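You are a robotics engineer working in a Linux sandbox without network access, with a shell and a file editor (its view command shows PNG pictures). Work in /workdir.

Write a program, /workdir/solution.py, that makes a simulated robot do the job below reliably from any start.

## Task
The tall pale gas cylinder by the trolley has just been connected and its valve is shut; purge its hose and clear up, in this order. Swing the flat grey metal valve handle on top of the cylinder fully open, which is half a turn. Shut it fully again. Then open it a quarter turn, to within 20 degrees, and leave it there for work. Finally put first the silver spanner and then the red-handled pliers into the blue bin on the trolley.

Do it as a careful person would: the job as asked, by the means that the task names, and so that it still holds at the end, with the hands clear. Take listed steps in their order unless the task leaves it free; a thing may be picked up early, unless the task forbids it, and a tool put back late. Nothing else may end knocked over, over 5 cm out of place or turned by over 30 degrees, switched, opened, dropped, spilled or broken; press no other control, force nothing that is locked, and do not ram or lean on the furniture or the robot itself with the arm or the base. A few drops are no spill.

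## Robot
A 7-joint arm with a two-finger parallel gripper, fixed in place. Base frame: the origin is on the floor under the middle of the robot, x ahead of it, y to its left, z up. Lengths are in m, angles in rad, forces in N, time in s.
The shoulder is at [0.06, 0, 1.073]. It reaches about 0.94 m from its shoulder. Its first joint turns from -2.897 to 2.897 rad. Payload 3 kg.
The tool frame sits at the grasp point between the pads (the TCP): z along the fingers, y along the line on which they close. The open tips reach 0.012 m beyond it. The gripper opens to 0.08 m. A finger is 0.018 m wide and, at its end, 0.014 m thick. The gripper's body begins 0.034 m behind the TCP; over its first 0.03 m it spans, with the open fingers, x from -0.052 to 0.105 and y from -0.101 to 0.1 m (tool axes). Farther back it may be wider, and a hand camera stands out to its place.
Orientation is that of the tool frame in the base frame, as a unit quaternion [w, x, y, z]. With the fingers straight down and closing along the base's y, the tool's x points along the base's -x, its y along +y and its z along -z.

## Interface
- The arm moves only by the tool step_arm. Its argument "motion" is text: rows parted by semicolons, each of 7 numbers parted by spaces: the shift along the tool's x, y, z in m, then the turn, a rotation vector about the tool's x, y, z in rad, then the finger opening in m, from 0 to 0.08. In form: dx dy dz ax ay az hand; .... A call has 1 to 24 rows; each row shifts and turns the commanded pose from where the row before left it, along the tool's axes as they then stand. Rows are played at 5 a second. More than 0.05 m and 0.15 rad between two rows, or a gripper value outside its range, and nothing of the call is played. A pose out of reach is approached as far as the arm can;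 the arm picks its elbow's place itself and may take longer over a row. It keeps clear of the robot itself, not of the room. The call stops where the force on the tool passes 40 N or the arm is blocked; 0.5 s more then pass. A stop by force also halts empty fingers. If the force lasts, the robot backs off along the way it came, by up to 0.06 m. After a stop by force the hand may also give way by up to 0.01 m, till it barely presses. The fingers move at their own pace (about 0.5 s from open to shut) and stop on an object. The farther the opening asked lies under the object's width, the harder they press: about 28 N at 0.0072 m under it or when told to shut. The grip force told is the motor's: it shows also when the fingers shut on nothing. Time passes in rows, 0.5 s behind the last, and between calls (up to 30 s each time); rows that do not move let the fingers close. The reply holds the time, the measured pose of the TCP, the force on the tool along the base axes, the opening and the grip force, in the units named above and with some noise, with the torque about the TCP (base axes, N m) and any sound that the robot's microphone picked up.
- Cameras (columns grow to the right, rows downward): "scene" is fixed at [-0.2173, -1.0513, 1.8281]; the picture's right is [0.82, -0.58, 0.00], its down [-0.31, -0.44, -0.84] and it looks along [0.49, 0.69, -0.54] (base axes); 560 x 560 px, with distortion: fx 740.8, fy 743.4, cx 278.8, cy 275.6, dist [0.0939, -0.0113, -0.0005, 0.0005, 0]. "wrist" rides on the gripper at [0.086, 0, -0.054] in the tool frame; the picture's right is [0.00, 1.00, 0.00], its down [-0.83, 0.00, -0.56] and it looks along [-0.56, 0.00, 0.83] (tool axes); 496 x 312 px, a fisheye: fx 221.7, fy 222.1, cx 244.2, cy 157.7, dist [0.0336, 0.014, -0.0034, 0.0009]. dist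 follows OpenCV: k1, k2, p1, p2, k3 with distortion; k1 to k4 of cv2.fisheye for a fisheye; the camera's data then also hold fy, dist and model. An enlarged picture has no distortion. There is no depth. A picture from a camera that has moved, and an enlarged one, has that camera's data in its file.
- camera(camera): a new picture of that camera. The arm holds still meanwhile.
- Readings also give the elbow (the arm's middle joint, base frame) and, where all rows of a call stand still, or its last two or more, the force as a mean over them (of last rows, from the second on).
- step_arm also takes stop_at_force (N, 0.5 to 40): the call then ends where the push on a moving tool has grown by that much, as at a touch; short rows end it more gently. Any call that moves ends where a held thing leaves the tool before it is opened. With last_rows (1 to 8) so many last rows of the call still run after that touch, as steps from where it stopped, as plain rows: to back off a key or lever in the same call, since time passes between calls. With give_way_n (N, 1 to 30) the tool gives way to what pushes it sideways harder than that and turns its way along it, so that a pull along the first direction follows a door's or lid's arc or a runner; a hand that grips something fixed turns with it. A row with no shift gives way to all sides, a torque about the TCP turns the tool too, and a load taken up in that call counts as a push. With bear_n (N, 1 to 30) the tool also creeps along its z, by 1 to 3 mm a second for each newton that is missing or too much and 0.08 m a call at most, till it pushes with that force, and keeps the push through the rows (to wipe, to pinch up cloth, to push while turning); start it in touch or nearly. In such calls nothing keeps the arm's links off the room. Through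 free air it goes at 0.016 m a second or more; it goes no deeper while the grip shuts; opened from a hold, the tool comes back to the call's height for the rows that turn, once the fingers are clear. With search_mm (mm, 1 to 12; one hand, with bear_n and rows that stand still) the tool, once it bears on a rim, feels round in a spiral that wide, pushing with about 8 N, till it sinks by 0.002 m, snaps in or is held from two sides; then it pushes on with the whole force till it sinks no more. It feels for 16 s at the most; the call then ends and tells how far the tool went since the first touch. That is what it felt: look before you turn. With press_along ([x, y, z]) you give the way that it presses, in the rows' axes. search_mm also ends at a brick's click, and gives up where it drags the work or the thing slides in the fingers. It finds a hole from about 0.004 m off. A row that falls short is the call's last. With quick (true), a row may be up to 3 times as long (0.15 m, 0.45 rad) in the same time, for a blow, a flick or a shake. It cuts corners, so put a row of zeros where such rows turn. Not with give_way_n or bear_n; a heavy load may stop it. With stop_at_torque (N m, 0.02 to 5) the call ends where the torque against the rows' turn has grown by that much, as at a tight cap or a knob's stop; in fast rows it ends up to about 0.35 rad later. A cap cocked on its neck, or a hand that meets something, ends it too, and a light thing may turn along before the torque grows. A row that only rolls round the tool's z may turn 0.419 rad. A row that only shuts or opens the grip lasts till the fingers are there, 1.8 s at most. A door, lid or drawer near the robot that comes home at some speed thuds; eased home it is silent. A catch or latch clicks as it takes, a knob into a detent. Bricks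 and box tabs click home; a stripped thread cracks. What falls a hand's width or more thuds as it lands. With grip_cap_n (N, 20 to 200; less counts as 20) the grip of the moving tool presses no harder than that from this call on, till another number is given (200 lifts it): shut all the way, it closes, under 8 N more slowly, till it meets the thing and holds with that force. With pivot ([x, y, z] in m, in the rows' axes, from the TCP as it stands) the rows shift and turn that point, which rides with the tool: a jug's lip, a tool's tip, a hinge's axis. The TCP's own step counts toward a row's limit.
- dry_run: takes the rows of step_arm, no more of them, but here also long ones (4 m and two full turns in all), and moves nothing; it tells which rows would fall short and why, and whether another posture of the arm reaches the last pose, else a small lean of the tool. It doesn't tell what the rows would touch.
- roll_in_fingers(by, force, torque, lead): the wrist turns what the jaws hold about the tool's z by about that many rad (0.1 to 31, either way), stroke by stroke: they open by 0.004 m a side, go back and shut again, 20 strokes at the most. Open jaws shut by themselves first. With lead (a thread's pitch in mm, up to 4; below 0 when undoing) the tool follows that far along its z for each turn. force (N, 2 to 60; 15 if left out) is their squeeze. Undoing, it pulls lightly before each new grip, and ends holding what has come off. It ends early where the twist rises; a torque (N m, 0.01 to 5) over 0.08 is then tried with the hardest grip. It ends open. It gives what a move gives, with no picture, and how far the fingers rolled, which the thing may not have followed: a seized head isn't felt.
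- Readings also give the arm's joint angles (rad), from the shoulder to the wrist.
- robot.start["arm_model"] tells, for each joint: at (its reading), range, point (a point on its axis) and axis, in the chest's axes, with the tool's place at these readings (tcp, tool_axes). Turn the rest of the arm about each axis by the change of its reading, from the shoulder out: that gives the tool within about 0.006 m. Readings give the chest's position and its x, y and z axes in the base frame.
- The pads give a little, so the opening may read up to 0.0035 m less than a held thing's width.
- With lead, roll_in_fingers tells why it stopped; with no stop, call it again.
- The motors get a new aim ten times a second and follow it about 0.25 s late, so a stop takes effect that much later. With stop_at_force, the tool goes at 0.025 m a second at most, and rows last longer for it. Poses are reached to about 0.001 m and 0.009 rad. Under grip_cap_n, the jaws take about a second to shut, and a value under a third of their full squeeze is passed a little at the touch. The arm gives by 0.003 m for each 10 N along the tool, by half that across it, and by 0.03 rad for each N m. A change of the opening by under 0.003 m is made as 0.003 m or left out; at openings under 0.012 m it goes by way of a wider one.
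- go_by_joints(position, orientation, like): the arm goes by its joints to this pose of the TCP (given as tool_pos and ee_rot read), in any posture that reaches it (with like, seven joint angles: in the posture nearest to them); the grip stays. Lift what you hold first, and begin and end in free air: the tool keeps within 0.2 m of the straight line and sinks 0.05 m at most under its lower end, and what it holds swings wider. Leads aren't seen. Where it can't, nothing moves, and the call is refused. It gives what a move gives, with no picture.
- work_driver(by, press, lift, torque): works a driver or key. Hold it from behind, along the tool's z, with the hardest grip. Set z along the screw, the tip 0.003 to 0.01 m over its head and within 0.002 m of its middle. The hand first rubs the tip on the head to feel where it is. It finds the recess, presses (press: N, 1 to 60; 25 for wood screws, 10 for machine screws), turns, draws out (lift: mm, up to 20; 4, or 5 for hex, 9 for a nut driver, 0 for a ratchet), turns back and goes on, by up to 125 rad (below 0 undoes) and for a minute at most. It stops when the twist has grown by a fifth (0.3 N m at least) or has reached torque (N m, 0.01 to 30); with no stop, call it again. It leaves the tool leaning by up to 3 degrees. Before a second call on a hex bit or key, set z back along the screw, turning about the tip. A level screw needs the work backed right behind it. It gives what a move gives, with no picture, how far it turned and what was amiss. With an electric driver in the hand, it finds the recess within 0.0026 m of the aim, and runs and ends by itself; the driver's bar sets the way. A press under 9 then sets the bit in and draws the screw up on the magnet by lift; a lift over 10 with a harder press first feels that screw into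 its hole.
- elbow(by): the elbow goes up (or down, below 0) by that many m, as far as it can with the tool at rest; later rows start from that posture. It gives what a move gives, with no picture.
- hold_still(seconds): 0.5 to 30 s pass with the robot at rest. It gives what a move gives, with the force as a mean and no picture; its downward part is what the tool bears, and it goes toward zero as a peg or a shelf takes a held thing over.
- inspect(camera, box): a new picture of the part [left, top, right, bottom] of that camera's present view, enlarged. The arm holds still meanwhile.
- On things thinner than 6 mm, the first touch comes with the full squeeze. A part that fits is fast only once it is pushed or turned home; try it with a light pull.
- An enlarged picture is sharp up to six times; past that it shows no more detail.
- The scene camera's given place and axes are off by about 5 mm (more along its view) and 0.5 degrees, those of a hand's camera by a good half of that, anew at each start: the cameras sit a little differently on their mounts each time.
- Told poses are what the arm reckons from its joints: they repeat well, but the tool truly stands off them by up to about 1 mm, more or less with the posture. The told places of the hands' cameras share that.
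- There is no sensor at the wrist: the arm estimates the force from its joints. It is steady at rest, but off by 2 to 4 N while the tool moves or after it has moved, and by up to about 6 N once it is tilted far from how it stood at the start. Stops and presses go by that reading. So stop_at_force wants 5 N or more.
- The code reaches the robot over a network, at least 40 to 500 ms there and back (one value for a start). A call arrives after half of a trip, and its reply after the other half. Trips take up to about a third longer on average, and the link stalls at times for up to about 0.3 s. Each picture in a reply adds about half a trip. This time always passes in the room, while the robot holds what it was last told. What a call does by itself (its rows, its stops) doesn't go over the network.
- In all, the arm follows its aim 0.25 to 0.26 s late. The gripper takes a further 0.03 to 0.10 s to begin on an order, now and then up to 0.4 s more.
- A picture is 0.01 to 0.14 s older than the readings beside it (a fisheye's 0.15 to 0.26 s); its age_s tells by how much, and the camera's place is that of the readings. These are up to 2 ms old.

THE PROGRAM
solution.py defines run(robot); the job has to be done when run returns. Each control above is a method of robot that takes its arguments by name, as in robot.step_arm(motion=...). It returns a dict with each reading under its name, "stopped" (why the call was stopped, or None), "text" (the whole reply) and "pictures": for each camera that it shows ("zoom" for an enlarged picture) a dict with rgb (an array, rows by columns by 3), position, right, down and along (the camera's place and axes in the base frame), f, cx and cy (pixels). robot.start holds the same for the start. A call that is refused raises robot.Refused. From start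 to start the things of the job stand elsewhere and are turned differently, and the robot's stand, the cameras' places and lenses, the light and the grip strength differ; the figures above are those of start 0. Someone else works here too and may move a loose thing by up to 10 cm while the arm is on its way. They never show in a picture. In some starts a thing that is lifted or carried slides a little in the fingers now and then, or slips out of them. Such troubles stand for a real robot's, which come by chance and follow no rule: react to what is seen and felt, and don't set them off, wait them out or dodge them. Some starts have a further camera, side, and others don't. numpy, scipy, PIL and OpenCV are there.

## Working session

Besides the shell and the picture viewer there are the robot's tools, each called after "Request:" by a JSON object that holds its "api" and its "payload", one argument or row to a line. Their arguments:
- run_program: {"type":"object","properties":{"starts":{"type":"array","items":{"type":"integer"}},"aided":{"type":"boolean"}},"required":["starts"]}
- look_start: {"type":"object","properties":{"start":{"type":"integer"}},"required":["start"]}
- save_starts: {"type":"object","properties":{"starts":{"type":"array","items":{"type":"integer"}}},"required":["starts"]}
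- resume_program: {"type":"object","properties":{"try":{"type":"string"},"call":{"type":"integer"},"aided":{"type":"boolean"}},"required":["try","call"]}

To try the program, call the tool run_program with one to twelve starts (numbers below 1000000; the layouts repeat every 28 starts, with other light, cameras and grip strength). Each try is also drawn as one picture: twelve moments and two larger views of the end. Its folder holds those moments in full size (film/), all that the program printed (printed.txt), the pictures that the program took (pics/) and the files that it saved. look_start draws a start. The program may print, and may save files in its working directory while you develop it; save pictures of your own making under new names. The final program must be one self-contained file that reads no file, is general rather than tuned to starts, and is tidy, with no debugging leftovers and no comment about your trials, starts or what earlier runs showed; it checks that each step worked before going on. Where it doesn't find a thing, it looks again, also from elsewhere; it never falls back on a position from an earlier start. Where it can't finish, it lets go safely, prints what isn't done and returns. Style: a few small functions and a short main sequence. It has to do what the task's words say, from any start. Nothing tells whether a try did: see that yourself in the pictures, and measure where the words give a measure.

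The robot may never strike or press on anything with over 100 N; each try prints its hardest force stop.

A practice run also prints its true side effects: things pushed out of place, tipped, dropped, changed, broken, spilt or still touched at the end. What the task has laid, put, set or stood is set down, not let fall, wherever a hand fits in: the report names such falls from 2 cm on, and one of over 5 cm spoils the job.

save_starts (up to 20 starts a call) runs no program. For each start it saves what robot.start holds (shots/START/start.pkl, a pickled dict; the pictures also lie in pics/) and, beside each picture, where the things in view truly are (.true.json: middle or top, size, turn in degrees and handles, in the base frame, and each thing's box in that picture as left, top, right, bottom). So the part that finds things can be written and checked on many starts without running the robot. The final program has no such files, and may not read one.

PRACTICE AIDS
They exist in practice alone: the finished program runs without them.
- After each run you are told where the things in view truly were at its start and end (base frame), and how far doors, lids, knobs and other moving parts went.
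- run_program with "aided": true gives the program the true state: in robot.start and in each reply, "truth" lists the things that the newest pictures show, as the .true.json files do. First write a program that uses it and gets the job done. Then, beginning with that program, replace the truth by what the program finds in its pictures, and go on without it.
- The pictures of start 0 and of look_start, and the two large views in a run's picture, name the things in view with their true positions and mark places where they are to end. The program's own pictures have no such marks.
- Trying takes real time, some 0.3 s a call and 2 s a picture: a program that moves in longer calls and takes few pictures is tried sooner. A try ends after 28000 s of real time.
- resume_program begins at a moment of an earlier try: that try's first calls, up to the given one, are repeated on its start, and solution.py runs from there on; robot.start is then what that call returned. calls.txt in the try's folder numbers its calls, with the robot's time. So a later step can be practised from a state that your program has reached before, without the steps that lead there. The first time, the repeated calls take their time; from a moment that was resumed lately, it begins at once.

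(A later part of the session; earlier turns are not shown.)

```bash
cd /workdir; wc -l src/*; cat src/1_head.py src/2_vision.py
```

```text
  131 src/1_head.py
  283 src/2_vision.py
  150 src/3_arm.py
  113 src/4_valve.py
  257 src/5_bench.py
  154 src/6_tools.py
   26 src/7_main.py
 1114 total
"""Purge the gas cylinder's hose, then put the spanner and the pliers into the blue bin.

The valve wheel is too far off for a grip from above, so the hand takes it from the side and
turns it in short strokes, reading its angle from the spokes. The hand is wider than the bin,
so each tool is held near one end and propped inside it, foot on the floor and head against
the opposite wall, which leaves it no height to fall.
"""
from collections import namedtuple
from itertools import product

import cv2
import numpy as np
from scipy.ndimage import map_coordinates
from scipy.optimize import minimize
from scipy.spatial.transform import Rotation

UP = np.array([0.0, 0.0, 1.0])
SQUARE = np.array([(-1, -1, -1), (1, -1, -1), (1, 1, -1), (-1, 1, -1)])
DEG = np.pi / 180
OPEN = 0.08
BEARING_LIMITS = -125 * DEG, 82 * DEG    # farther left, the raised hand meets the stand's mast

WHEEL_HEIGHT = 1.391
WHEEL_RING, WHEEL_TUBE, WHEEL_SPOKE = 0.0308, 0.005, 0.0032
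STROKE, NUDGE = 30 * DEG, 6 * DEG
TROLLEY_HEIGHT = 0.849
TROLLEY_HALF = np.array([0.283, 0.375])
BIN_HALF = np.array([0.075, 0.1175, 0.0625])
BIN_WALL, BIN_FRONT_HEIGHT = 0.003, 0.07
PROP_SLOPE = 44 * DEG
CARRY_HEIGHT, TURNING_HEIGHT = 0.19, 0.27
JAW_PLAY = 0.022
ATTEMPTS = 18
REGRASP_COST, SLIDE_COST = 0.6, 1.1
CLUTTER_HALF = np.array([0.034, 0.034, 0.034])

Pose = namedtuple("Pose", "at axes")
Box = namedtuple("Box", "at axes half")

# The robot's own column, its mast and the mast's head.
STAND = [Box(np.array(at), np.eye(3), np.array(half)) for at, half in (
    ((0.06, 0, 0.67), (0.09, 0.09, 0.5)), ((-0.174, 0.164, 1.15), (0.05, 0.05, 0.42)),
    ((-0.135, 0.165, 1.565), (0.085, 0.1, 0.06)))]


class Failed(Exception):
    """A step of the job can't be finished."""


def require(condition, complaint):
    if not condition:
        raise Failed(complaint)


# ---------------------------------------------------------------- geometry

def turn(axis, angle):
    x, y, z = axis
    cross = np.array([[0, -z, y], [z, 0, -x], [-y, x, 0]])
    return np.eye(3) + np.sin(angle) * cross + (1 - np.cos(angle)) * cross @ cross


def to_base(frame, points):
    return np.asarray(points) @ frame.axes.T + frame.at


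def to_frame(frame, points):
    return (np.asarray(points) - frame.at) @ frame.axes


def compose(frame, pose):
    return Pose(to_base(frame, pose.at), frame.axes @ pose.axes)


def inverted(pose):
    return Pose(-pose.at @ pose.axes, pose.axes.T)


def rotation_vector(matrix):
    return Rotation.from_matrix(matrix).as_rotvec()


def hand_axes(camera_side, pitch):
    """Fingers down with the camera toward a heading, then the fingers swung out toward it."""
    return turn(UP, camera_side) @ turn((0, 1, 0), -pitch) @ np.diag([1.0, -1.0, -1.0])


def facing(bearing):
    """A posture drawn in close, with the hand's camera looking out along the bearing."""
    return np.array([bearing, -0.29, 0, 0.6, 0, 1.7, -np.pi])


def overlooking(bearing):
    """A posture drawn in close, with the hand's camera looking down along the bearing."""
    return np.array([bearing, -0.29, 0, 1.04, 0, 2.39, 0])


def shifted(pose, by):
    return Pose(pose.at + by, pose.axes)


def close(pose, other, distance):
    """Whether two poses agree within a distance; a radian of turn counts as 0.1 m."""
    spin = rotation_vector(pose.axes.T @ other.axes)
    return np.linalg.norm([*(pose.at - other.at), *(0.1 * spin)]) < distance


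def wrapped(angle, period=2 * np.pi):
    return (angle + period / 2) % period - period / 2


def heading(vector):
    return np.arctan2(vector[1], vector[0])


def grid(low, high, spacing=0.02):
    """Points that fill a box."""
    return np.array(list(product(*(np.linspace(a, b, int(abs(b - a) / spacing) + 2)
                                   for a, b in zip(low, high)))))


def clearance(points, boxes, radius=0.0):
    """The least distance from balls round the points to the boxes; below 0 where they cut."""
    least = np.inf
    for box in boxes:
        beyond = np.abs(to_frame(box, points)) - box.half
        distance = np.linalg.norm(beyond.clip(min=0), axis=1) + beyond.max(axis=1).clip(max=0)
        least = min(least, (distance - radius).min())
    return least


# ---------------------------------------------------------------- outlines
# An outline is two rows of complex numbers: points in a plane and the normals there.

def line(*corners, spacing=0.002):
    parts = []
    for a, b in zip(corners, corners[1:]):
        points = np.linspace(a, b, int(abs(b - a) / spacing) + 1, endpoint=False)
        parts.append([points, np.full(len(points), 1j * (b - a) / abs(b - a))])
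    return np.hstack(parts)


def arc(centre, radius, start, end):
    normals = np.exp(1j * np.arange(start * DEG, end * DEG, 0.001 / radius))
    return np.array([centre + radius * normals, normals])


def mirrored(*parts):
    half = np.hstack(parts)
    return np.hstack([half, half.conj()])


def trolley_outline():
    corner = complex(*TROLLEY_HALF)
    return mirrored(line(corner.real, corner, -corner.conjugate(), -corner.real, spacing=0.01))


def spanner_outline():
    shank = line(-0.068 + 0.0063j, -0.02 + 0.0058j, 0.035 + 0.0064j, 0.058 + 0.0088j)
    ring = arc(-0.0768, 0.0102, 0, 180), arc(-0.0768, 0.0069, 0, 180)
    mouth = line(0.085 - 0.002j, 0.072 - 0.005j, 0.067 + 0.0005j, 0.069 + 0.008j, 0.082 + 0.011j,
                 spacing=0.001)
    return np.hstack([mirrored(shank, *ring), arc(0.0725 + 0.002j, 0.0147, 50, 340), mouth])


def pliers_outline(gape):
    pivot, swing = np.array([[0.051], [0]]), np.exp(0.5j * gape)
    handle = np.hstack([line(-0.084 + 0.015j, -0.045 + 0.015j, -0.01 + 0.01j, 0.014 + 0.0065j),
                        arc(-0.083 + 0.021j, 0.006, 90, 270),
                        line(-0.084 + 0.027j, -0.045 + 0.028j, -0.01 + 0.0255j, 0.014 + 0.0235j,
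                             0.036 + 0.011j)])
    jaw = line(0.04 + 0.0125j, 0.075 + 0.0125j, 0.09 + 0.006j, 0.09)
    return mirrored((handle - pivot) / swing + pivot, (jaw - pivot) * swing + pivot)


def bar_edges(middle, radius, slant):
    """Both edges of a round bar as a slanting view casts them on the bar's own plane."""
    points, normals = middle
    reach = radius * np.hypot(1, (normals * np.conj(slant)).real) * normals
    return np.hstack([[points + reach, normals], [points - reach, normals]])


def ring_outline(slant):
    return bar_edges(arc(0, WHEEL_RING, 0, 360), WHEEL_TUBE, slant)


def spokes_outline():
    middles = [line(0.010 * way, 0.024 * way, spacing=0.001) for way in (1, 1j, -1, -1j)]
    return bar_edges(np.hstack(middles), WHEEL_SPOKE, 0)


# Looks are a tool's outlines, each with the width that spread handles add to a side. A hold is
# a place along the tool, from its middle, and the tool's width there; the first one serves for
# the bin. Slots are the tool's places along the bin, the best one first.
Tool = namedtuple("Tool", "name red half looks holds jaws slots")
SPANNER = Tool("spanner", red=False, half=np.array([0.087, 0.015, 0.004]),
               looks=[(spanner_outline(), 0.0), (spanner_outline().conj(), 0.0)],
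               holds=[(-0.052, 0.012), (-0.026, 0.012), (0.0, 0.0125), (0.024, 0.0135)],
               jaws=(0.055, 0.016), slots=[0.068, -0.075])
PLIERS = Tool("pliers", red=True, half=np.array([0.088, 0.028, 0.008]),
              looks=[(pliers_outline(gape), 0.07 * gape) for gape in np.arange(0, 41, 4) * DEG],
              holds=[(-0.053, 0.0545), (-0.025, 0.053), (0.0, 0.049)],
              jaws=(0.078, 0.034), slots=[-0.018, 0.04])


# ---------------------------------------------------------------- pictures

def project(picture, points):
    """The pixels at which points of the base frame appear."""
    offset = np.asarray(points) - picture["position"]
    x, y, z = (offset @ np.asarray(picture[axis]) for axis in ("right", "down", "along"))
    k = picture.get("dist", np.zeros(4))
    aside = np.hypot(x, y) + 1e-9
    if picture.get("model") == "fisheye":
        r = np.arctan2(aside, z).clip(max=1.5)
        r = r * (1 + k[0] * r**2 + k[1] * r**4 + k[2] * r**6 + k[3] * r**8)
    else:
        r = aside / np.maximum(z, 1e-3)
        r = r * (1 + k[0] * r.clip(max=2)**2 + k[1] * r.clip(max=2)**4)
    return np.stack([picture["cx"] + picture["f"] * r * x / aside,
                     picture["cy"] + picture.get("fy", picture["f"]) * r * y / aside], axis=-1)


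def grown(mask, pixels):
    disc = cv2.getStructuringElement(cv2.MORPH_ELLIPSE, (2 * int(pixels) + 1,) * 2)
    return cv2.dilate(mask.astype(np.uint8), disc) > 0


def climb(score, start, steps):
    """The nearest maximum of a function, as (value, arguments)."""
    simplex = np.vstack([np.zeros(len(steps)), np.eye(len(steps))])
    best = minimize(lambda x: -score(*(start + x * steps)), simplex[0], method="Nelder-Mead",
                    options={"initial_simplex": simplex, "xatol": 0.02, "fatol": 1e-4})
    return -best.fun, start + best.x * steps


class Plan:
    """A picture redrawn to scale on a plane. Spots on it are complex numbers, in metres."""

    def __init__(self, picture, centre, reach, step, axes=np.eye(3)):
        self.frame, self.step = Pose(np.asarray(centre, float), axes), step
        self.middle = int(reach / step)
        self.eye = to_frame(self.frame, picture["position"])
        x, y = np.meshgrid(*[np.arange(-self.middle, self.middle + 1) * step] * 2)
        self.spots = x + 1j * y
        self.points = to_base(self.frame, np.dstack([x, y, 0 * x]))
        pixels = project(picture, self.points).astype(np.float32)
        clear = picture.get("clear", np.ones(picture["rgb"].shape[:2], np.uint8))
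        self.seen = cv2.remap(clear, pixels, None, cv2.INTER_NEAREST) > 0
        self.rgb = cv2.remap(picture["rgb"].astype(np.float32), pixels, None, cv2.INTER_LINEAR)
        red, green, blue = cv2.blur(self.rgb, (3, 3)).transpose(2, 0, 1) + 5
        self.tint = np.log(2 * blue / (red + green))
        grey = self.tint[self.seen & (np.abs(self.tint) < 0.25)]
        self.blue = self.seen & (self.tint > 0.17 + (np.median(grey) if grey.size else 0))
        self.red = red > 1.7 * np.maximum(green, blue)
        self.edges = self._edges() * ~grown(~self.seen, 4)

    def _edges(self):
        """Edge strength from 0 to 1, with twice the edge normal's angle as its phase."""
        smooth = cv2.GaussianBlur(np.log(self.rgb + 20), (0, 0), 1.0)
        down, right = np.gradient(smooth, axis=(0, 1))
        doubled = ((right + 1j * down) ** 2).mean(axis=2)
        return doubled / (np.abs(doubled) + 0.03 * np.sqrt(np.abs(doubled)) + 1e-4)

    def covered(self, faces):
        """The part of the plan that the camera sees in line with these flat faces."""
        rays = to_frame(self.frame, faces) - self.eye
        hits = self.eye - rays * self.eye[2] / np.minimum(rays[..., 2:], -1e-2)
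        mask = np.zeros(self.spots.shape, np.uint8)
        for corners in np.round(16 * (hits[..., :2] / self.step + self.middle)).astype(np.int32):
            cv2.fillConvexPoly(mask, corners, 1, shift=4)
        return mask > 0

    def within(self, box, margin=0.0):
        return (np.abs(to_frame(box, self.points)) < box.half + margin)[..., :2].all(axis=2)

    def slant(self, spot):
        return (spot - complex(*self.eye[:2])) / self.eye[2]

    def pose(self, spot, angle):
        return compose(self.frame, Pose([spot.real, spot.imag, 0], turn(UP, angle)))

    def score(self, outline, spot, angle):
        points, normals = outline * np.exp(1j * angle)
        cells = (spot + points) / self.step + self.middle * (1 + 1j)
        edges = map_coordinates(self.edges, [cells.imag, cells.real], order=1)
        return (edges * normals.conj() ** 2).real.mean()

    def score_map(self, outline, angle):
        points, normals = outline * np.exp(1j * angle)
        half = int(np.abs(points).max() / self.step) + 1
        cells = np.round(points / self.step) + half * (1 + 1j)
        stencil = np.zeros((2 * half + 1, 2 * half + 1, 1), np.complex64)
        np.add.at(stencil, (cells.imag.astype(int), cells.real.astype(int), 0), normals ** 2)
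        edges = np.pad(self.edges, half).astype(np.complex64)[..., None]
        return cv2.matchTemplate(edges.view(np.float32), stencil.view(np.float32),
                                 cv2.TM_CCORR) / len(points)

    def match(self, outline, angles, where=True):
        """The best fit of an outline with its middle in the given region, as (score, pose)."""
        peaks = []
        for angle in angles:
            scores = self.score_map(outline, angle) * where
            spot = self.spots.flat[scores.argmax()]
            peaks.append((scores.max(), spot.real, spot.imag, angle))
        fits = [climb(lambda x, y, angle: self.score(outline, x + 1j * y, angle),
                      peak[1:], [self.step, self.step, DEG]) for peak in sorted(peaks)[-6:]]
        score, (x, y, angle) = max(fits, key=lambda fit: fit[0])
        return score, self.pose(x + 1j * y, angle)


# ---------------------------------------------------------------- things in pictures

def wheel_candidates(picture, centre, count=3):
    plan = Plan(picture, centre, 0.4, 0.0025)
    scores = plan.score_map(ring_outline(plan.slant(0)), 0)
    for _ in range(count):
        spot = plan.spots.flat[scores.argmax()]
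        scores[np.abs(plan.spots - spot) < 0.03] = 0
        yield plan.pose(spot, 0).at


def fit_wheel(picture, near):
    """The wheel close to a point and level with it, as (score, centre)."""
    plan = Plan(picture, near, 0.075, 0.0008)
    ring = ring_outline(plan.slant(0))
    spot = plan.spots.flat[plan.score_map(ring, 0).argmax()]
    score, (x, y, _) = climb(lambda x, y, size: plan.score(ring * [[size], [1]], x + 1j * y, 0),
                             [spot.real, spot.imag, 1.0], [0.001, 0.001, 0.02])
    return score, plan.pose(x + 1j * y, 0).at


def fit_spokes(picture, centre):
    """The direction of the wheel's spokes seen from above, as (score, angle)."""
    plan = Plan(picture, centre, 0.04, 0.0005)
    score, pose = plan.match(spokes_outline(), np.arange(0, 90, 3) * DEG, np.abs(plan.spots) < 0.008)
    return score, heading(pose.axes[:, 0])


def bin_faces():
    """The bin's floor and walls in its own frame; the low front wall is toward -y."""
    floor = BIN_HALF * SQUARE
    heights = BIN_FRONT_HEIGHT, *[2 * BIN_HALF[2]] * 3
    return np.array([floor] + [[a, b, b + height * UP, a + height * UP]
                               for a, b, height in zip(floor, np.roll(floor, -1, axis=0), heights)])


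def fit_bin(picture, near, reach, known_angle=None):
    """The blue bin within reach of a point, as (score, box); a known pose wins in doubt."""
    plan = Plan(picture, [*near[:2], TROLLEY_HEIGHT + BIN_HALF[2]], reach + 0.2, 0.005)
    bulk = cv2.blur(plan.blue * 1.0, (31, 31)) - cv2.blur(plan.blue * 1.0, (91, 91))
    spot = plan.spots.flat[np.where(np.abs(plan.spots) < reach, bulk, -1).argmax()]
    plan, faces = Plan(picture, plan.pose(spot, 0).at, 0.24, 0.0015), bin_faces()
    telling = plan.blue | (plan.seen & ~grown(plan.red, 2))

    def agreement(x, y, angle):
        covered = plan.covered(to_base(plan.pose(x + 1j * y, angle), faces)) & telling
        score = np.count_nonzero(covered & plan.blue) / (np.count_nonzero(covered | plan.blue) + 1)
        if known_angle is None:
            return score
        return score - 0.6 * abs(spot + x + 1j * y) - 0.15 * abs(wrapped(angle - known_angle))

    fits = [climb(agreement, [0, 0, angle * DEG], [0.02, 0.02, 0.2]) for angle in range(0, 360, 30)]
    score, (x, y, angle) = max(fits, key=lambda fit: fit[0])
    return score, Box(*plan.pose(x + 1j * y, angle), BIN_HALF)


def fit_trolley(picture, bin_box):
    """The trolley's top under the bin, as (score, box)."""
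    plan = Plan(picture, [*bin_box.at[:2], TROLLEY_HEIGHT], 0.85, 0.005)
    score, pose = plan.match(trolley_outline(), np.arange(0, 180, 1.5) * DEG,
                             np.abs(plan.spots) < 0.38)
    return score, Box(pose.at - 0.1 * UP, pose.axes, np.append(TROLLEY_HALF, 0.1))


def fit_tool(plan, tool, where):
    """The tool lying in the plan's plane in any of its looks, as (score, box)."""
    if tool.red:
        where = where & grown(plan.red, 0.025 / plan.step)
    else:
        plan.edges *= ~grown(plan.red, 0.004 / plan.step)
    rough = plan.match(tool.looks[0][0], np.arange(0, 360, 4) * DEG, where)[1]
    ends = heading(rough.axes[:, 0]) + np.array([-2, 0, 2, 178, 180, 182]) * DEG

    def fit(outline, spread):
        half_gape = spread / 0.14
        score, pose = plan.match(outline, np.unique([ends - half_gape, ends + half_gape]), where)
        return score, Box(*pose, tool.half + [0, spread, 0])
    return max((fit(*look) for look in tool.looks), key=lambda pair: pair[0])


def shows_in_bin(picture, bin_box, tool):
    """Whether the bin's inside has red in it or, for a bright tool, small pale patches."""
    plan, faces = Plan(picture, bin_box.at, 0.22, 0.001), to_base(bin_box, bin_faces())
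    mouth = plan.covered(faces[:1] + 2 * BIN_HALF[2] * UP) & ~plan.covered(faces[1:2])
    inside = ~grown(~(mouth & plan.covered(faces) & plan.seen), 8)
    if tool.red:
        return np.count_nonzero(inside & plan.red) > 200
    paler = cv2.morphologyEx(plan.tint, cv2.MORPH_BLACKHAT, np.ones((21, 21)))
    return np.count_nonzero(inside & (paler > np.maximum(0.3, plan.tint + 0.1))) > 30


def find_clutter(picture, top, bin_box):
    """Boxes round the bulky things beside the bin: dark like shadows, but with sharp edges."""
    plan = Plan(picture, [*top.at[:2], TROLLEY_HEIGHT + 0.01], 0.5, 0.004)
    free = plan.covered(to_base(top, [-SQUARE * (top.half - [0.02, 0.02, 0])]))
    free &= plan.seen & ~grown(plan.covered(to_base(bin_box, bin_faces())), 2)
    light = plan.rgb.mean(axis=2)
    dark = free & (plan.blue | (light < 0.62 * np.median(light[free])))
    bulky = cv2.blur(1.0 * dark, (9, 9)) > 0.7
    sharp = cv2.blur(free * np.abs(plan.edges), (15, 15)) > 0.45
    middles = cv2.connectedComponentsWithStats(grown(bulky & sharp, 3).astype(np.uint8))[3][1:]
    return [Box(plan.points[round(row), round(column)] + (CLUTTER_HALF[2] - 0.01) * UP,
                top.axes, CLUTTER_HALF) for column, row in middles]
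```

```bash
cd /workdir; cat src/3_arm.py src/4_valve.py
```

```text
# ---------------------------------------------------------------- the arm

class Chain:
    """The arm's kinematics, from the model that the robot gives."""

    def __init__(self, start):
        model = start["arm_model"]
        chest = Pose(np.array(start["chest position"]), np.array(start["chest axes"]).T)
        self.zero, (self.low, self.high) = np.array(model["at"]), np.array(model["range"]).T
        self.points = to_base(chest, model["point"])
        self.axes = [chest.axes @ axis / np.linalg.norm(axis) for axis in model["axis"]]
        self.tool = Pose(to_base(chest, model["tcp"]), chest.axes @ np.array(model["tool_axes"]).T)
        self.shoulder = self.points[1]

    def bearing(self, point):
        return heading(point - self.shoulder)

    def forward(self, joints):
        """The tool's pose, a point on each joint and each joint's axis."""
        link, points, axes = Pose(np.zeros(3), np.eye(3)), [], []
        for point, axis, angle in zip(self.points, self.axes, joints - self.zero):
            points.append(to_base(link, point))
            axes.append(link.axes @ axis)
            swing = turn(axes[-1], angle)
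            link = Pose(points[-1] + swing @ (link.at - points[-1]), swing @ link.axes)
        return compose(link, self.tool), np.array(points), np.array(axes)

    def inverse(self, pose, joints):
        """The joint angles closest to the given ones that reach the pose, or None."""
        joints = np.clip(joints, self.low, self.high)
        for _ in range(30):
            tool, points, axes = self.forward(joints)
            error = np.append(pose.at - tool.at, 0.3 * rotation_vector(pose.axes @ tool.axes.T))
            if np.linalg.norm(error) < 3e-4:
                return joints
            rates = np.hstack([np.cross(axes, tool.at - points), 0.3 * axes])
            for _ in range(2):
                step = rates @ np.linalg.solve(rates.T @ rates + 1e-4 * np.eye(6), error)
                rates[np.where(step > 0, joints >= self.high, joints <= self.low)] = 0
            joints = np.clip(joints + step * min(1, 0.3 / np.abs(step).max()), self.low, self.high)
        return None

    def from_above(self, pose):
        """Joint angles with the elbow up for a pose whose fingers point down, or None."""
        bearing, middle = self.bearing(pose.at), (self.low[6] + self.high[6]) / 2
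        roll = middle + wrapped(bearing - heading(-pose.axes[:, 0]) - middle)
        return self.inverse(pose, [bearing, 0.2, 0, 1.9, 0, 1.05, roll])


def hand_points(opening):
    """Points that fill the hand with its camera, and the fingers, in the tool frame."""
    finger = grid((-0.009, opening / 2, -0.03), (0.009, opening / 2 + 0.016, 0.012))
    return np.vstack([grid((-0.02, -0.101, -0.11), (0.02, 0.101, -0.034)),
                      grid((-0.052, -0.017, -0.084), (-0.029, 0.017, -0.047)),
                      grid((0.02, -0.012, -0.085), (0.108, 0.012, -0.052)),
                      finger, finger * [1, -1, 1]])


def without_hand(picture, hand, width, shut):
    """The picture with a mask of what the palm, the fingers and a held tool's end leave clear."""
    palm = grid((-0.02, -0.1, -0.06), (0.02, 0.1, -0.033))
    finger = np.vstack([grid((-0.01, 0, 0), (0.01, 0.015, 0.013)),
                        grid((-0.011, 0, -0.034), (0.011, 0.028, -0.02))]) + [0, width / 2, 0]
    held = [grid((-0.14, -0.012, -0.004), (0.04, 0.012, 0.008))] if shut else []
    clear = np.ones(picture["rgb"].shape[:2], np.uint8)
    for part in [palm, finger, finger * [1, -1, 1]] + held:
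        pixels = project(picture, to_base(hand, part)).clip(-20000, 20000).astype(np.int32)
        cv2.fillConvexPoly(clear, cv2.convexHull(pixels), 0)
    return {**picture, "clear": clear}


class Arm:
    """The robot's controls in terms of poses. Moves tell whether they ran to their end."""

    def __init__(self, robot):
        self.robot, self.chain, self.opening = robot, Chain(robot.start), OPEN
        self._read(robot.start)
        self.first_pose = self.pose

    def _read(self, reply):
        axes = Rotation.from_quat(np.roll(reply["ee_rot"], -1)).as_matrix()
        self.pose = Pose(np.array(reply["tool_pos"]), axes)
        self.joints, self.width = np.array(reply["joint angles"]), reply["grip_width"]
        return not reply.get("stopped")

    def _play(self, rows, **options):
        texts = [" ".join(f"{value:.5f}" for value in (*row, self.opening)) for row in rows]
        return all(self._read(self.robot.step_arm(motion="; ".join(texts[i:i + 24]), **options))
                   for i in range(0, len(texts), 24))

    def move(self, *poses, step=0.025, **options):
        rows, here = [], self.pose
        for pose in poses:
            shift, spin = pose.at - here.at, rotation_vector(here.axes.T @ pose.axes)
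            count = int(max(np.linalg.norm(shift), 0.3 * np.linalg.norm(spin)) / step) + 1
            for i in range(count):
                axes = here.axes @ Rotation.from_rotvec(spin * i / count).as_matrix()
                rows.append(np.append(shift @ axes, spin) / count)
            here = pose
        return self._play(rows, **options)

    def edge(self, pose):
        """Go slowly to a pose and stop if something is in the way."""
        return self.move(pose, step=0.005, stop_at_force=11)

    def touch(self, pose):
        """Creep toward a pose and stop at the first contact."""
        return self.move(pose, step=0.0015, stop_at_force=7)

    def ease_off(self):
        """Lift the hand by hairs until it has only just left what it rests on."""
        level = self.pose.at[2]
        for _ in range(8):
            self.move(shifted(self.pose, 0.0006 * UP))
            if self.pose.at[2] > level + 0.0003:
                return

    def grip(self, opening, **options):
        """Set the fingers, again if a jolt halts them."""
        self.opening = min(opening, OPEN)
        return any(self._play(np.zeros((5, 6)), **options) for _ in range(3))

    def go(self, joints, halvings=1):
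        """Take up a posture, in two halves if the robot refuses the whole way."""
        pose = self.chain.forward(joints)[0]
        quaternion = np.roll(Rotation.from_matrix(pose.axes).as_quat(), 1)
        try:
            return self._read(self.robot.go_by_joints(
                position=pose.at.tolist(), orientation=quaternion.tolist(), like=joints.tolist()))
        except self.robot.Refused:
            halves = (self.joints + joints) / 2, joints
            return halvings > 0 and all(self.go(half, halvings - 1) for half in halves)

    def look_wide(self):
        self._read(self.robot.hold_still(seconds=0.5))
        return self.robot.camera(camera="wrist")["pictures"]["wrist"]

    def look(self, point, radius):
        """The hand camera's enlarged picture of a level disc round a point."""
        rim = [point + radius * turn(UP, angle)[:, 0] for angle in np.arange(12) * 30 * DEG]
        first = self.robot.start["pictures"]["wrist"]
        pixels = project(first, to_base(self.first_pose, to_frame(self.pose, rim)))
        size = np.array(first["rgb"].shape[1::-1])
        low = np.clip(pixels.min(axis=0), 0, size - 40)
        box = np.append(low, np.clip(pixels.max(axis=0), low + 40, size)).astype(int)
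        self._read(self.robot.hold_still(seconds=0.5))
        picture = self.robot.inspect(camera="wrist", box=box.tolist())["pictures"]["zoom"]
        return without_hand(picture, self.pose, self.width, shut=not self.opening)


# ---------------------------------------------------------------- the valve

def find_wheel(arm, bearing):
    """Look round from the given bearing for the valve's wheel and return its centre."""
    for aside in (-80, -120, -40, 0, 40, 80, 120):
        toward = np.clip(bearing + aside * DEG, *BEARING_LIMITS)
        if arm.go(facing(toward)):
            ahead = arm.chain.shoulder + 0.7 * turn(UP, toward)[:, 0]
            ahead[2] = WHEEL_HEIGHT
            for near in wheel_candidates(arm.look(ahead, 0.4), ahead):
                score, centre = fit_wheel(arm.look(near, 0.11), near)
                if score > 0.35:
                    return centre
    raise Failed("the valve's wheel is nowhere to be seen")


class Valve:
    """The wheel, gripped across its rim from the side. Its angle counts from shut, anticlockwise."""

    def __init__(self, arm, centre):
        self.arm, self.centre, self.angle, self.spokes = arm, centre, 0.0, None
        self.bearing = arm.chain.bearing(centre)
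        self.tilt = min(np.arange(5, 46, 5) * DEG, key=self._effort)
        require(self._effort(self.tilt) < np.inf, "the valve is out of reach")

    def _grip_pose(self, swing=0.0, back=0.0, tilt=None):
        axes = hand_axes(self.bearing + swing, np.pi / 2 - (tilt or self.tilt))
        palm_gap = WHEEL_RING * np.cos(tilt or self.tilt) - 0.024
        return Pose(self.centre - (palm_gap + back) * axes[:, 2], axes)

    def _posture(self, back=0.0, tilt=None):
        stretched = [self.bearing, 0.5, 0, 1.2, 0, 0.3, -np.pi]
        return self.arm.chain.inverse(self._grip_pose(0, back, tilt), stretched)

    def _effort(self, tilt):
        """How far the joints have to go for a generous half stroke with the hand so tilted."""
        middle = self._posture(tilt=tilt)
        if middle is None:
            return np.inf
        end = self.arm.chain.inverse(self._grip_pose(0.6 * STROKE, -0.003, tilt), middle)
        return np.inf if end is None else np.linalg.norm(end - middle)

    def _read_spokes(self):
        for _ in range(3):
            score, spokes = fit_spokes(self.arm.look(self.centre, 0.05), self.centre)
            if score > 0.35:
                return spokes
        raise Failed("the wheel's spokes can't be made out")

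    def approach(self):
        arm, ready = self.arm, self._posture(back=0.16)
        require(ready is not None and arm.go(ready), "the arm finds no way to the valve")
        for back in (0.13, 0.06):
            arm.move(self._grip_pose(back=back))
            score, self.centre = fit_wheel(arm.look(self.centre, 0.07), self.centre)
            require(score > 0.3, "the wheel isn't where it seemed to be")
        self.spokes = self._read_spokes()
        if not arm.move(self._grip_pose(), step=0.002, stop_at_force=12):
            short = np.linalg.norm(self._grip_pose().at - arm.pose.at)
            require(short < 0.008, "the fingers don't get round the wheel")
            self.centre = self.centre - (short + 0.004) * arm.pose.axes[:, 2]

    def leave(self):
        self.arm.move(self._grip_pose())
        self.arm.move(self._grip_pose(back=0.16))
        self.arm.go(facing(self.bearing))

    def stroke(self, by):
        """Grip, swing the hand round the stem and let go. Returns how far the wheel followed."""
        arm = self.arm
        arm.move(self._grip_pose(-by / 2))
        before = arm.pose
        arm.grip(0.0, give_way_n=5)
        require(abs(arm.width - 2 * (WHEEL_RING + WHEEL_TUBE)) < 0.008,
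                "the fingers have no hold on the wheel")
        self.centre = self.centre + to_frame(before, arm.pose.at)[1] * before.axes[:, 1]
        arm.move(self._grip_pose(by / 2), step=0.015)
        arm.grip(OPEN)
        spokes = self._read_spokes()
        followed = by / 2 + wrapped(spokes - self.spokes - by / 2, np.pi / 2)
        self.angle, self.spokes = self.angle + followed, spokes
        return followed

    def turn_to(self, angle):
        for _ in range(12):
            left = angle - self.angle
            if abs(left) < 4 * DEG:
                return
            self.stroke(left / np.ceil(abs(left) / STROKE))
        raise Failed(f"the valve stays {self.angle / DEG:.0f} degrees open")

    def turn_to_stop(self, angle):
        """Turn nearly to the given end, then nudge on until the wheel no longer follows."""
        way = np.sign(angle - self.angle)
        self.turn_to(angle - way * NUDGE)
        in_vain = 0
        for _ in range(10):
            nudge = way * (NUDGE + np.clip(way * (angle - self.angle), 0, NUDGE) / 2)
            in_vain = in_vain + 1 if way * self.stroke(nudge) < DEG else 0
            if abs(self.angle - angle) < 2.5 * DEG * min(in_vain, 4):
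                return
        raise Failed(f"the valve has no stop at {self.angle / DEG:.0f} degrees")


def purge_hose(arm, bench):
    valve = Valve(arm, find_wheel(arm, bench.bearing))
    valve.approach()
    valve.turn_to_stop(np.pi)
    valve.turn_to_stop(0.0)
    valve.turn_to(np.pi / 2)
    valve.leave()
```

```bash
cd /workdir; cat src/5_bench.py
```

```text
# ---------------------------------------------------------------- the trolley

class Bench:
    """What the hand's camera has last seen of the trolley and the things on it."""

    def __init__(self, arm):
        self.arm, self.clutter, self.lying, self.blocked = arm, [], {}, []
        for next_bearing in (40, 0, 80, -40, -80, -120, 0):
            picture = arm.look_wide()
            bin_score, self.bin = fit_bin(picture, arm.pose.at, 0.7)
            top_score, self.top = fit_trolley(picture, self.bin)
            if bin_score > 0.7 and top_score > 0.25:
                self.bearing = np.clip(arm.chain.bearing(self.top.at), *BEARING_LIMITS)
                return
            arm.go(overlooking(next_bearing * DEG))
        raise Failed("the trolley with the blue bin is nowhere to be seen")

    def middle(self, lengthwise=0.0):
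        return to_base(self.top, [0, lengthwise, self.top.half[2]])

    def inboard(self, points):
        """How far the outermost of the points is inside the trolley's edges."""
        return (TROLLEY_HALF - np.abs(to_frame(self.top, points)[..., :2])).min()

    def views(self):
        """Look at the whole trolley, then at its parts from above: (picture, middle, reach)."""
        arm = self.arm
        require(arm.go(overlooking(self.bearing)), "the arm can't be drawn in")
        picture = arm.look(self.middle(), 0.47)
        self.bin = fit_bin(picture, self.bin.at, 0.3)[1]
        self.top = fit_trolley(picture, self.bin)[1]
        self.clutter = find_clutter(picture, self.top, self.bin)
        yield picture, self.middle(), 0.45
        for spot in (self.bin.at - BIN_HALF[2] * UP, self.middle(0.17), self.middle(-0.17)):
            axes = hand_axes(arm.chain.bearing(spot), 20 * DEG)
            above = Pose(spot + 0.44 * UP - 0.07 * axes[:, 0], axes)
            if self.travel(above):
                yield arm.look(spot, 0.3), spot, 0.28

    def locate(self, tool, others, handled):
        """Find a tool and those still to come; tells whether it is in the bin, not beside it."""
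        self.lying = {}
        for view in self.views():
            if handled:
                picture = self.arm.look(self.bin.at, 0.17)
                if self.see_bin(picture) and shows_in_bin(picture, self.bin, tool):
                    return True
            for each in [tool] + others:
                if each.name not in self.lying and self.see_tool(each, *view, least=0.25):
                    self.inspect(each)
            if tool.name in self.lying:
                return False
        raise Failed(f"the {tool.name} can't be found")

    def see_bin(self, picture):
        score, box = fit_bin(picture, self.bin.at, 0.2, heading(self.bin.axes[:, 0]))
        if score > 0.6:
            self.bin = box
        return score > 0.6

    def see_tool(self, tool, picture, near, reach, least):
        """Look for a tool that lies on the trolley within reach of a point."""
        plan = Plan(picture, [*near[:2], TROLLEY_HEIGHT + tool.half[2]], reach + 0.1,
                    step=0.0007 + reach / 350)
        brink = plan.within(self.top, 0.012) & ~plan.within(self.top, -0.012) & (reach > 0.2)
        plan.edges *= plan.within(self.top, 0.05) & ~grown(plan.blue, 3) & ~brink
        score, box = fit_tool(plan, tool, plan.within(self.top) & (np.abs(plan.spots) < reach))
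        self.lying.pop(tool.name, None)
        if score > least:
            self.lying[tool.name] = box
        return score > least

    def inspect(self, tool):
        """Look closely where the tool was last seen; tells whether it is still about there."""
        near = self.lying[tool.name].at
        return self.see_tool(tool, self.arm.look(near, 0.12), near, 0.03, least=0.35)

    def walls(self):
        """Whatever may stand just beyond the trolley's short ends, and the robot's own stand."""
        beyond, half = self.top.half[1] + 0.11, np.array([0.35, 0.1, 2.0])
        return [Box(self.middle(way * beyond), self.top.axes, half) for way in (-1, 1)] + STAND

    def obstacles(self, tool):
        others = [box for name, box in self.lying.items() if name != tool.name]
        return [self.bin] + self.clutter + others

    def travel(self, pose):
        """Go to a pose over the trolley, turning the hand above its middle, where there is room."""
        arm, chain = self.arm, self.arm.chain
        over_middle = Pose(self.middle() + TURNING_HEIGHT * UP, hand_axes(self.bearing + np.pi, 0))
        hub, goal = chain.from_above(over_middle), chain.from_above(pose)
        if hub is None or posture_cost(self, goal) == np.inf:
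            return False
        stations = np.append(hub[:6], arm.joints[6]), np.append(hub[:6], goal[6]), goal
        return all(arm.go(joints) for joints in stations)

    def shun(self, pose):
        """Note that the hand didn't get to this pose, so that the next plan is another one."""
        self.blocked.append(pose)
        return False


# ---------------------------------------------------------------- planning

# A grasp is the hand's pose in the lying tool's frame and what the fingers span there.
Grasp = namedtuple("Grasp", "hand width opening")
Place = namedtuple("Place", "wall slot")


def pinch(tool, hold, camera_side, lean):
    """The fingers round the tool, leaning over its short end, their tips just clear of the top."""
    along, width = hold
    axes = hand_axes(heading([-camera_side, 0]), -camera_side * lean)
    tips = 0.012 * np.cos(lean) + 0.009 * abs(np.sin(lean)) + 0.001
    return Grasp(Pose(np.array([along, 0, tips - tool.half[2]]), axes), width, width + JAW_PLAY)


def press(tool, hold, edge, camera_side, pitch):
    """The tips of the nearly shut fingers on one edge (1 or -1) of the tool."""
    along, width = hold
    axes = hand_axes(camera_side, pitch)
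    spot = np.array([along, edge * (width / 2 - 0.006), tool.half[2]])
    return Grasp(Pose(spot - axes @ [-0.009 * np.sign(pitch), 0, 0.012], axes), 0.0, 0.002)


def propped_pose(tool, bin_box, place):
    """The tool across the bin, its long end down at the foot of one wall (1 or -1)."""
    axes = turn(UP, heading(place.wall * bin_box.axes[:, 0])) @ turn((0, 1, 0), PROP_SLOPE)
    inside = BIN_HALF - BIN_WALL - 0.7 * tool.half[2] - [0.003, 0, 0.001]
    foot = to_base(bin_box, [place.wall * inside[0], place.slot, -inside[2]])
    return Pose(foot - tool.half[0] * axes[:, 0], axes)


def release_pose(grasp, tool, bin_box, place):
    """The hand on the propped tool, and how much lower it could go before meeting the rim."""
    pose = compose(propped_pose(tool, bin_box, place), grasp.hand)
    x, y, z = to_frame(bin_box, to_base(pose, hand_points(0))).T
    over_rim = (np.abs(x) > BIN_HALF[0] - 0.003) | (y > BIN_HALF[1] - 0.02)
    return pose, z[over_rim].min(initial=np.inf) - BIN_HALF[2] - 0.004


def cheapest(options, cost, rank_cost=0.0):
    """The option that costs least, as (cost, option); each may cost more than the one before."""
    return min(((cost(option) + rank * rank_cost, option) for rank, option in enumerate(options)),
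               key=lambda pair: pair[0])


def crowding(gap, wanted):
    return (max(0.0, wanted - gap) / wanted) ** 2


def posture_cost(bench, joints):
    """How near a posture is to the joints' limits, and the wrist and hand to the walls."""
    if joints is None:
        return np.inf
    chain, walls = bench.arm.chain, bench.walls()
    hand, links, axes = chain.forward(joints)
    wrist = [links[5], links[5] + 0.08 * axes[5], *to_base(hand, [-0.14 * UP, -0.22 * UP])]
    gap = min(clearance(to_base(hand, hand_points(0)), walls), clearance(wrist, walls, 0.055))
    play = np.minimum(joints - chain.low, chain.high - joints).min()
    elbow_ahead = joints[1] + 0.9
    if gap < 0:
        return np.inf
    return crowding(gap, 0.03) + 0.4 * crowding(play, 0.3) + crowding(elbow_ahead, 0.6)


def reach_cost(bench, pose):
    postures = [bench.arm.chain.from_above(shifted(pose, up * UP)) for up in (0, CARRY_HEIGHT)]
    failures = sum(close(pose, other, 0.02) for other in bench.blocked)
    return max(posture_cost(bench, joints) for joints in postures) + 0.7 * failures


def grasp_cost(bench, tool, grasp, lying):
    pose = compose(lying, grasp.hand)
    gap = clearance(to_base(pose, hand_points(grasp.opening)), bench.obstacles(tool))
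    return reach_cost(bench, pose) + 1.5 * crowding(gap, 0.02 if grasp.width else 0.01)


def room(bench, tool, lying):
    """How far a lying tool is from the other things and from the trolley's edges."""
    points = to_base(lying, grid(-tool.half, tool.half))
    return min(bench.inboard(points), clearance(points, bench.obstacles(tool)))


def best_place(bench, tool, grasp):
    """Where in the bin to stand the tool's foot."""
    def cost(place):
        pose, spare = release_pose(grasp, tool, bench.bin, place)
        return reach_cost(bench, pose) + 30 * max(0, -spare) + 0.8 * tool.slots.index(place.slot)
    return cheapest([Place(wall, slot) for wall in (-1, 1) for slot in tool.slots], cost)


def best_end_grasp(bench, tool, lying):
    """The grasp by which the tool is best picked up and propped in the bin."""
    def cost(grasp):
        return grasp_cost(bench, tool, grasp, lying) + best_place(bench, tool, grasp)[0]
    stances = (1, 12), (1, 20), (1, 0), (-1, 32), (-1, 22)
    grasps = [pinch(tool, tool.holds[0], side, lean * DEG) for side, lean in stances]
    return cheapest(grasps, cost, rank_cost=0.04)


def handiest(bench, tool, lying, grasps):
    """The grasp with the most room; of equals, the most upright one nearest the tool's middle."""
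    return cheapest(grasps, lambda grasp: grasp_cost(bench, tool, grasp, lying)
                    + abs(grasp.hand.at[0]) + 0.1 * abs(grasp.hand.axes[2, 0]))


def is_spread(tool, lying):
    """Whether the tool's handles are too far apart for the fingers to go round them."""
    return lying.half[1] > tool.half[1] + 0.006


def best_free_grasp(bench, tool, lying):
    holds = [tool.jaws] if is_spread(tool, lying) else tool.holds
    stances = product(holds, (1, -1), np.array([0, 10, -10, 20, -20]) * DEG)
    return handiest(bench, tool, lying, [pinch(tool, *stance) for stance in stances])


def best_press(bench, tool, lying):
    """Where to bear on a tool so as to slide it; not where it overhangs the trolley."""
    holds = [tool.jaws] + ([] if is_spread(tool, lying) else tool.holds)
    inboard = {hold: bench.inboard(to_base(lying, [hold[0], 0, 0])) for hold in holds}
    holds = [hold for hold in holds if inboard[hold] >= min(0.03, max(inboard.values()))]
    stances = product(holds, (1, -1), np.arange(4) * np.pi / 2, np.array([0, 25, -25]) * DEG)
    return handiest(bench, tool, lying, [press(tool, *stance) for stance in stances])


def best_slide(bench, tool, grasp, lying):
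    """Where to slide a tool so that it can be picked up, pushing nothing on the way."""
    def way_cost(end):
        way = [lying._replace(at=at) for at in np.linspace(lying.at, end.at, 5)[1:]]
        return (sum(crowding(room(bench, tool, box), 0.01) for box in way)
                + sum(grasp_cost(bench, tool, grasp, box) for box in way[1::2])
                + crowding(room(bench, tool, end), 0.11))

    def whole_cost(end):
        return way_cost(end) + min(best_end_grasp(bench, tool, end)[0],
                                   best_free_grasp(bench, tool, end)[0] + REGRASP_COST, 5.0)
    ends = [lying._replace(at=lying.at + length * turn(UP, angle * DEG)[:, 0])
            for length in (0.06, 0.11, 0.17) for angle in range(0, 360, 20)]
    return cheapest(sorted(ends, key=way_cost)[:12], whole_cost)[1]


def best_free_spot(bench, tool, grasp):
    """Where to lay a tool down so that it can be taken by its end."""
    reach = np.append(TROLLEY_HALF - 0.11, 0)
    spots = to_base(bench.top, grid(-reach, reach, 0.05)[::2] + (bench.top.half + tool.half) * UP)
    things = bench.obstacles(tool) + bench.walls()
    roomy = sorted(spots, key=lambda spot: -clearance([spot], things))[:6]

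    def cost(box):
        return (crowding(room(bench, tool, box), 0.03) + grasp_cost(bench, tool, grasp, box)
                + best_end_grasp(bench, tool, box)[0])
    return cheapest([Box(spot, turn(UP, angle * DEG), tool.half)
                     for spot in roomy for angle in range(0, 360, 45)], cost)[1]
```

```bash
cd /workdir; cat src/6_tools.py src/7_main.py
```

```text
# ---------------------------------------------------------------- the tools

def holding(arm, grasp):
    return not arm.opening and abs(arm.width - grasp.width) < 0.003 + 0.3 * grasp.width


def rise(arm, height=CARRY_HEIGHT):
    """Lift the hand straight up to that height over the trolley."""
    lift = max(0.0, TROLLEY_HEIGHT + height - arm.pose.at[2])
    arm.move(shifted(arm.pose, lift * UP), step=0.015)


def reach_down(bench, tool, grasp, tolerance):
    """Bring the fingers onto the tool, watching it on the way; tells whether they are there."""
    arm, planned = bench.arm, bench.lying[tool.name]
    pose = compose(planned, grasp.hand)
    arm.grip(grasp.opening)
    if not bench.travel(shifted(pose, CARRY_HEIGHT * UP)):
        return bench.shun(pose)
    for height in (0.13, 0.05):
        if not arm.edge(shifted(pose, height * UP)):
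            return bench.shun(pose)
        if not bench.inspect(tool):
            return False
        lying = bench.lying[tool.name]
        if not close(lying, planned, 0.025) or lying.half[1] > planned.half[1] + 0.006:
            return False
        pose = compose(lying, grasp.hand)
    del bench.lying[tool.name]
    if arm.edge(shifted(pose, 0.035 * UP)):
        arm.touch(shifted(pose, -0.004 * UP))
    return close(arm.pose, shifted(pose, -0.002 * UP), tolerance) or bench.shun(pose)


def slide_free(bench, tool, grasp):
    """Draw a tool that the fingers can't get round into the open, with their tips on it."""
    arm = bench.arm
    if reach_down(bench, tool, grasp, tolerance=0.025):
        lying = Box(*compose(arm.pose, inverted(grasp.hand)), tool.half)
        bench.shun(arm.pose)
        arm.move(compose(best_slide(bench, tool, grasp, lying), grasp.hand), step=0.006,
                 bear_n=8, press_along=(-UP @ arm.pose.axes).tolist())


def squeeze_shut(bench, tool, grasp):
    """Pinch a tool's jaws together, which brings its handles together too."""
    if reach_down(bench, tool, grasp, tolerance=0.005):
        bench.arm.ease_off()
        bench.arm.grip(0.0)


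def pick_up(bench, tool, grasp):
    """Take the tool; tells whether the hand has come up with it."""
    arm = bench.arm
    if reach_down(bench, tool, grasp, tolerance=0.005):
        arm.ease_off()
        arm.grip(0.0)
    if holding(arm, grasp):
        rise(arm)
        arm.grip(0.0)
    return holding(arm, grasp)


def lay_down(bench, tool, grasp):
    """Lay the held tool where there is room to take it by its end."""
    arm = bench.arm
    for _ in range(4):
        pose = compose(best_free_spot(bench, tool, grasp), grasp.hand)
        if bench.travel(shifted(pose, CARRY_HEIGHT * UP)) and arm.edge(shifted(pose, 0.03 * UP)):
            arm.touch(pose)
        arm.grip(0.0)
        if close(arm.pose, pose, 0.03) or not holding(arm, grasp):
            return
        bench.shun(pose)
        rise(arm)
    raise Failed(f"there is no room to lay the {tool.name} down")


def seat(arm, pose, spare, onward):
    """Lower the tool's foot onto the bin's floor; tells whether it has got there."""
    if arm.touch(shifted(pose, -min(spare, 0.01) * UP)):
        return True
    early = arm.pose.at[2] - pose.at[2] + 0.006
    if early > 0.04:
        return False
    # A tool that droops in the fingers lands early, and about as far short of the wall.
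    arm.touch(shifted(arm.pose, 0.002 * UP + np.clip(1.5 * early, 0, 0.018) * onward))
    return True


def lower_into_bin(bench, tool, grasp, place):
    """Bring the held tool to its place, watching the bin; tells whether it has got there."""
    arm, planned = bench.arm, release_pose(grasp, tool, bench.bin, place)[0]
    onward = place.wall * bench.bin.axes[:, 0]
    if not bench.travel(shifted(planned, 0.16 * UP - 0.025 * onward)):
        return bench.shun(planned)
    bench.see_bin(arm.look(bench.bin.at, 0.24))
    pose, spare = release_pose(grasp, tool, bench.bin, place)
    if not (close(pose, planned, 0.025) and holding(arm, grasp)):
        return False
    if not arm.edge(shifted(pose, 0.07 * UP - 0.025 * onward)):
        return bench.shun(pose)
    bench.see_bin(arm.look(bench.bin.at, 0.24))
    if not close(pose, release_pose(grasp, tool, bench.bin, place)[0], 0.025):
        return False
    return seat(arm, pose, spare, onward) or bench.shun(pose)


def prop_in_bin(bench, tool, grasp):
    """Stand the held tool in the bin, at another place if the first is taken."""
    arm = bench.arm
    for _ in range(6):
        if lower_into_bin(bench, tool, grasp, best_place(bench, tool, grasp)[1]):
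            return
        arm.grip(0.0)
        if not holding(arm, grasp):
            return
        rise(arm, TURNING_HEIGHT)
    raise Failed(f"there is no room for the {tool.name} in the bin")


def advance(bench, tool):
    """Take a tool to the bin or, if its end can't be got at, do what makes that possible."""
    lying = bench.lying[tool.name]
    spread = is_spread(tool, lying)
    end_cost, end_grasp = (np.inf, None) if spread else best_end_grasp(bench, tool, lying)
    free_cost, free_grasp = best_free_grasp(bench, tool, lying)
    press_cost, fingertips = best_press(bench, tool, lying)
    least = min(end_cost, free_cost + REGRASP_COST, press_cost + SLIDE_COST)
    require(least < np.inf, f"the hand can't get at the {tool.name}")
    if end_cost == least:
        if pick_up(bench, tool, end_grasp):
            prop_in_bin(bench, tool, end_grasp)
    elif press_cost + SLIDE_COST == least:
        slide_free(bench, tool, fingertips)
    elif spread:
        squeeze_shut(bench, tool, free_grasp)
    elif pick_up(bench, tool, free_grasp):
        lay_down(bench, tool, free_grasp)


def stow(bench, tool, others):
    """Work at a tool until it is seen in the bin."""
    arm, attempts = bench.arm, 0
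    bench.lying, bench.blocked = {}, []
    while tool.name in bench.lying or not bench.locate(tool, others, handled=attempts > 0):
        require(attempts < ATTEMPTS, f"the {tool.name} can't be got into the bin")
        attempts += 1
        advance(bench, tool)
        if not arm.opening:
            arm.grip(arm.width + 0.014)
        rise(arm)


# ---------------------------------------------------------------- the job

def let_go(arm):
    """Set down what the hand carries, open it and draw it back."""
    if not arm.opening and arm.pose.at[2] < WHEEL_HEIGHT - 0.1:
        arm.edge(shifted(arm.pose, (TROLLEY_HEIGHT + 0.02 - arm.pose.at[2]) * UP))
    arm.grip(arm.width + 0.014)
    arm.edge(shifted(arm.pose, -0.1 * arm.pose.axes[:, 2]))


def run(robot):
    arm = Arm(robot)
    left = ["purging the hose", "putting the spanner away", "putting the pliers away"]
    try:
        bench = Bench(arm)
        purge_hose(arm, bench)
        left.pop(0)
        stow(bench, SPANNER, others=[PLIERS])
        left.pop(0)
        stow(bench, PLIERS, others=[])
        arm.go(overlooking(bench.bearing))
    except (Failed, robot.Refused) as reason:
        print(f"Not done: {', '.join(left)} ({reason}).")
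        let_go(arm)
```

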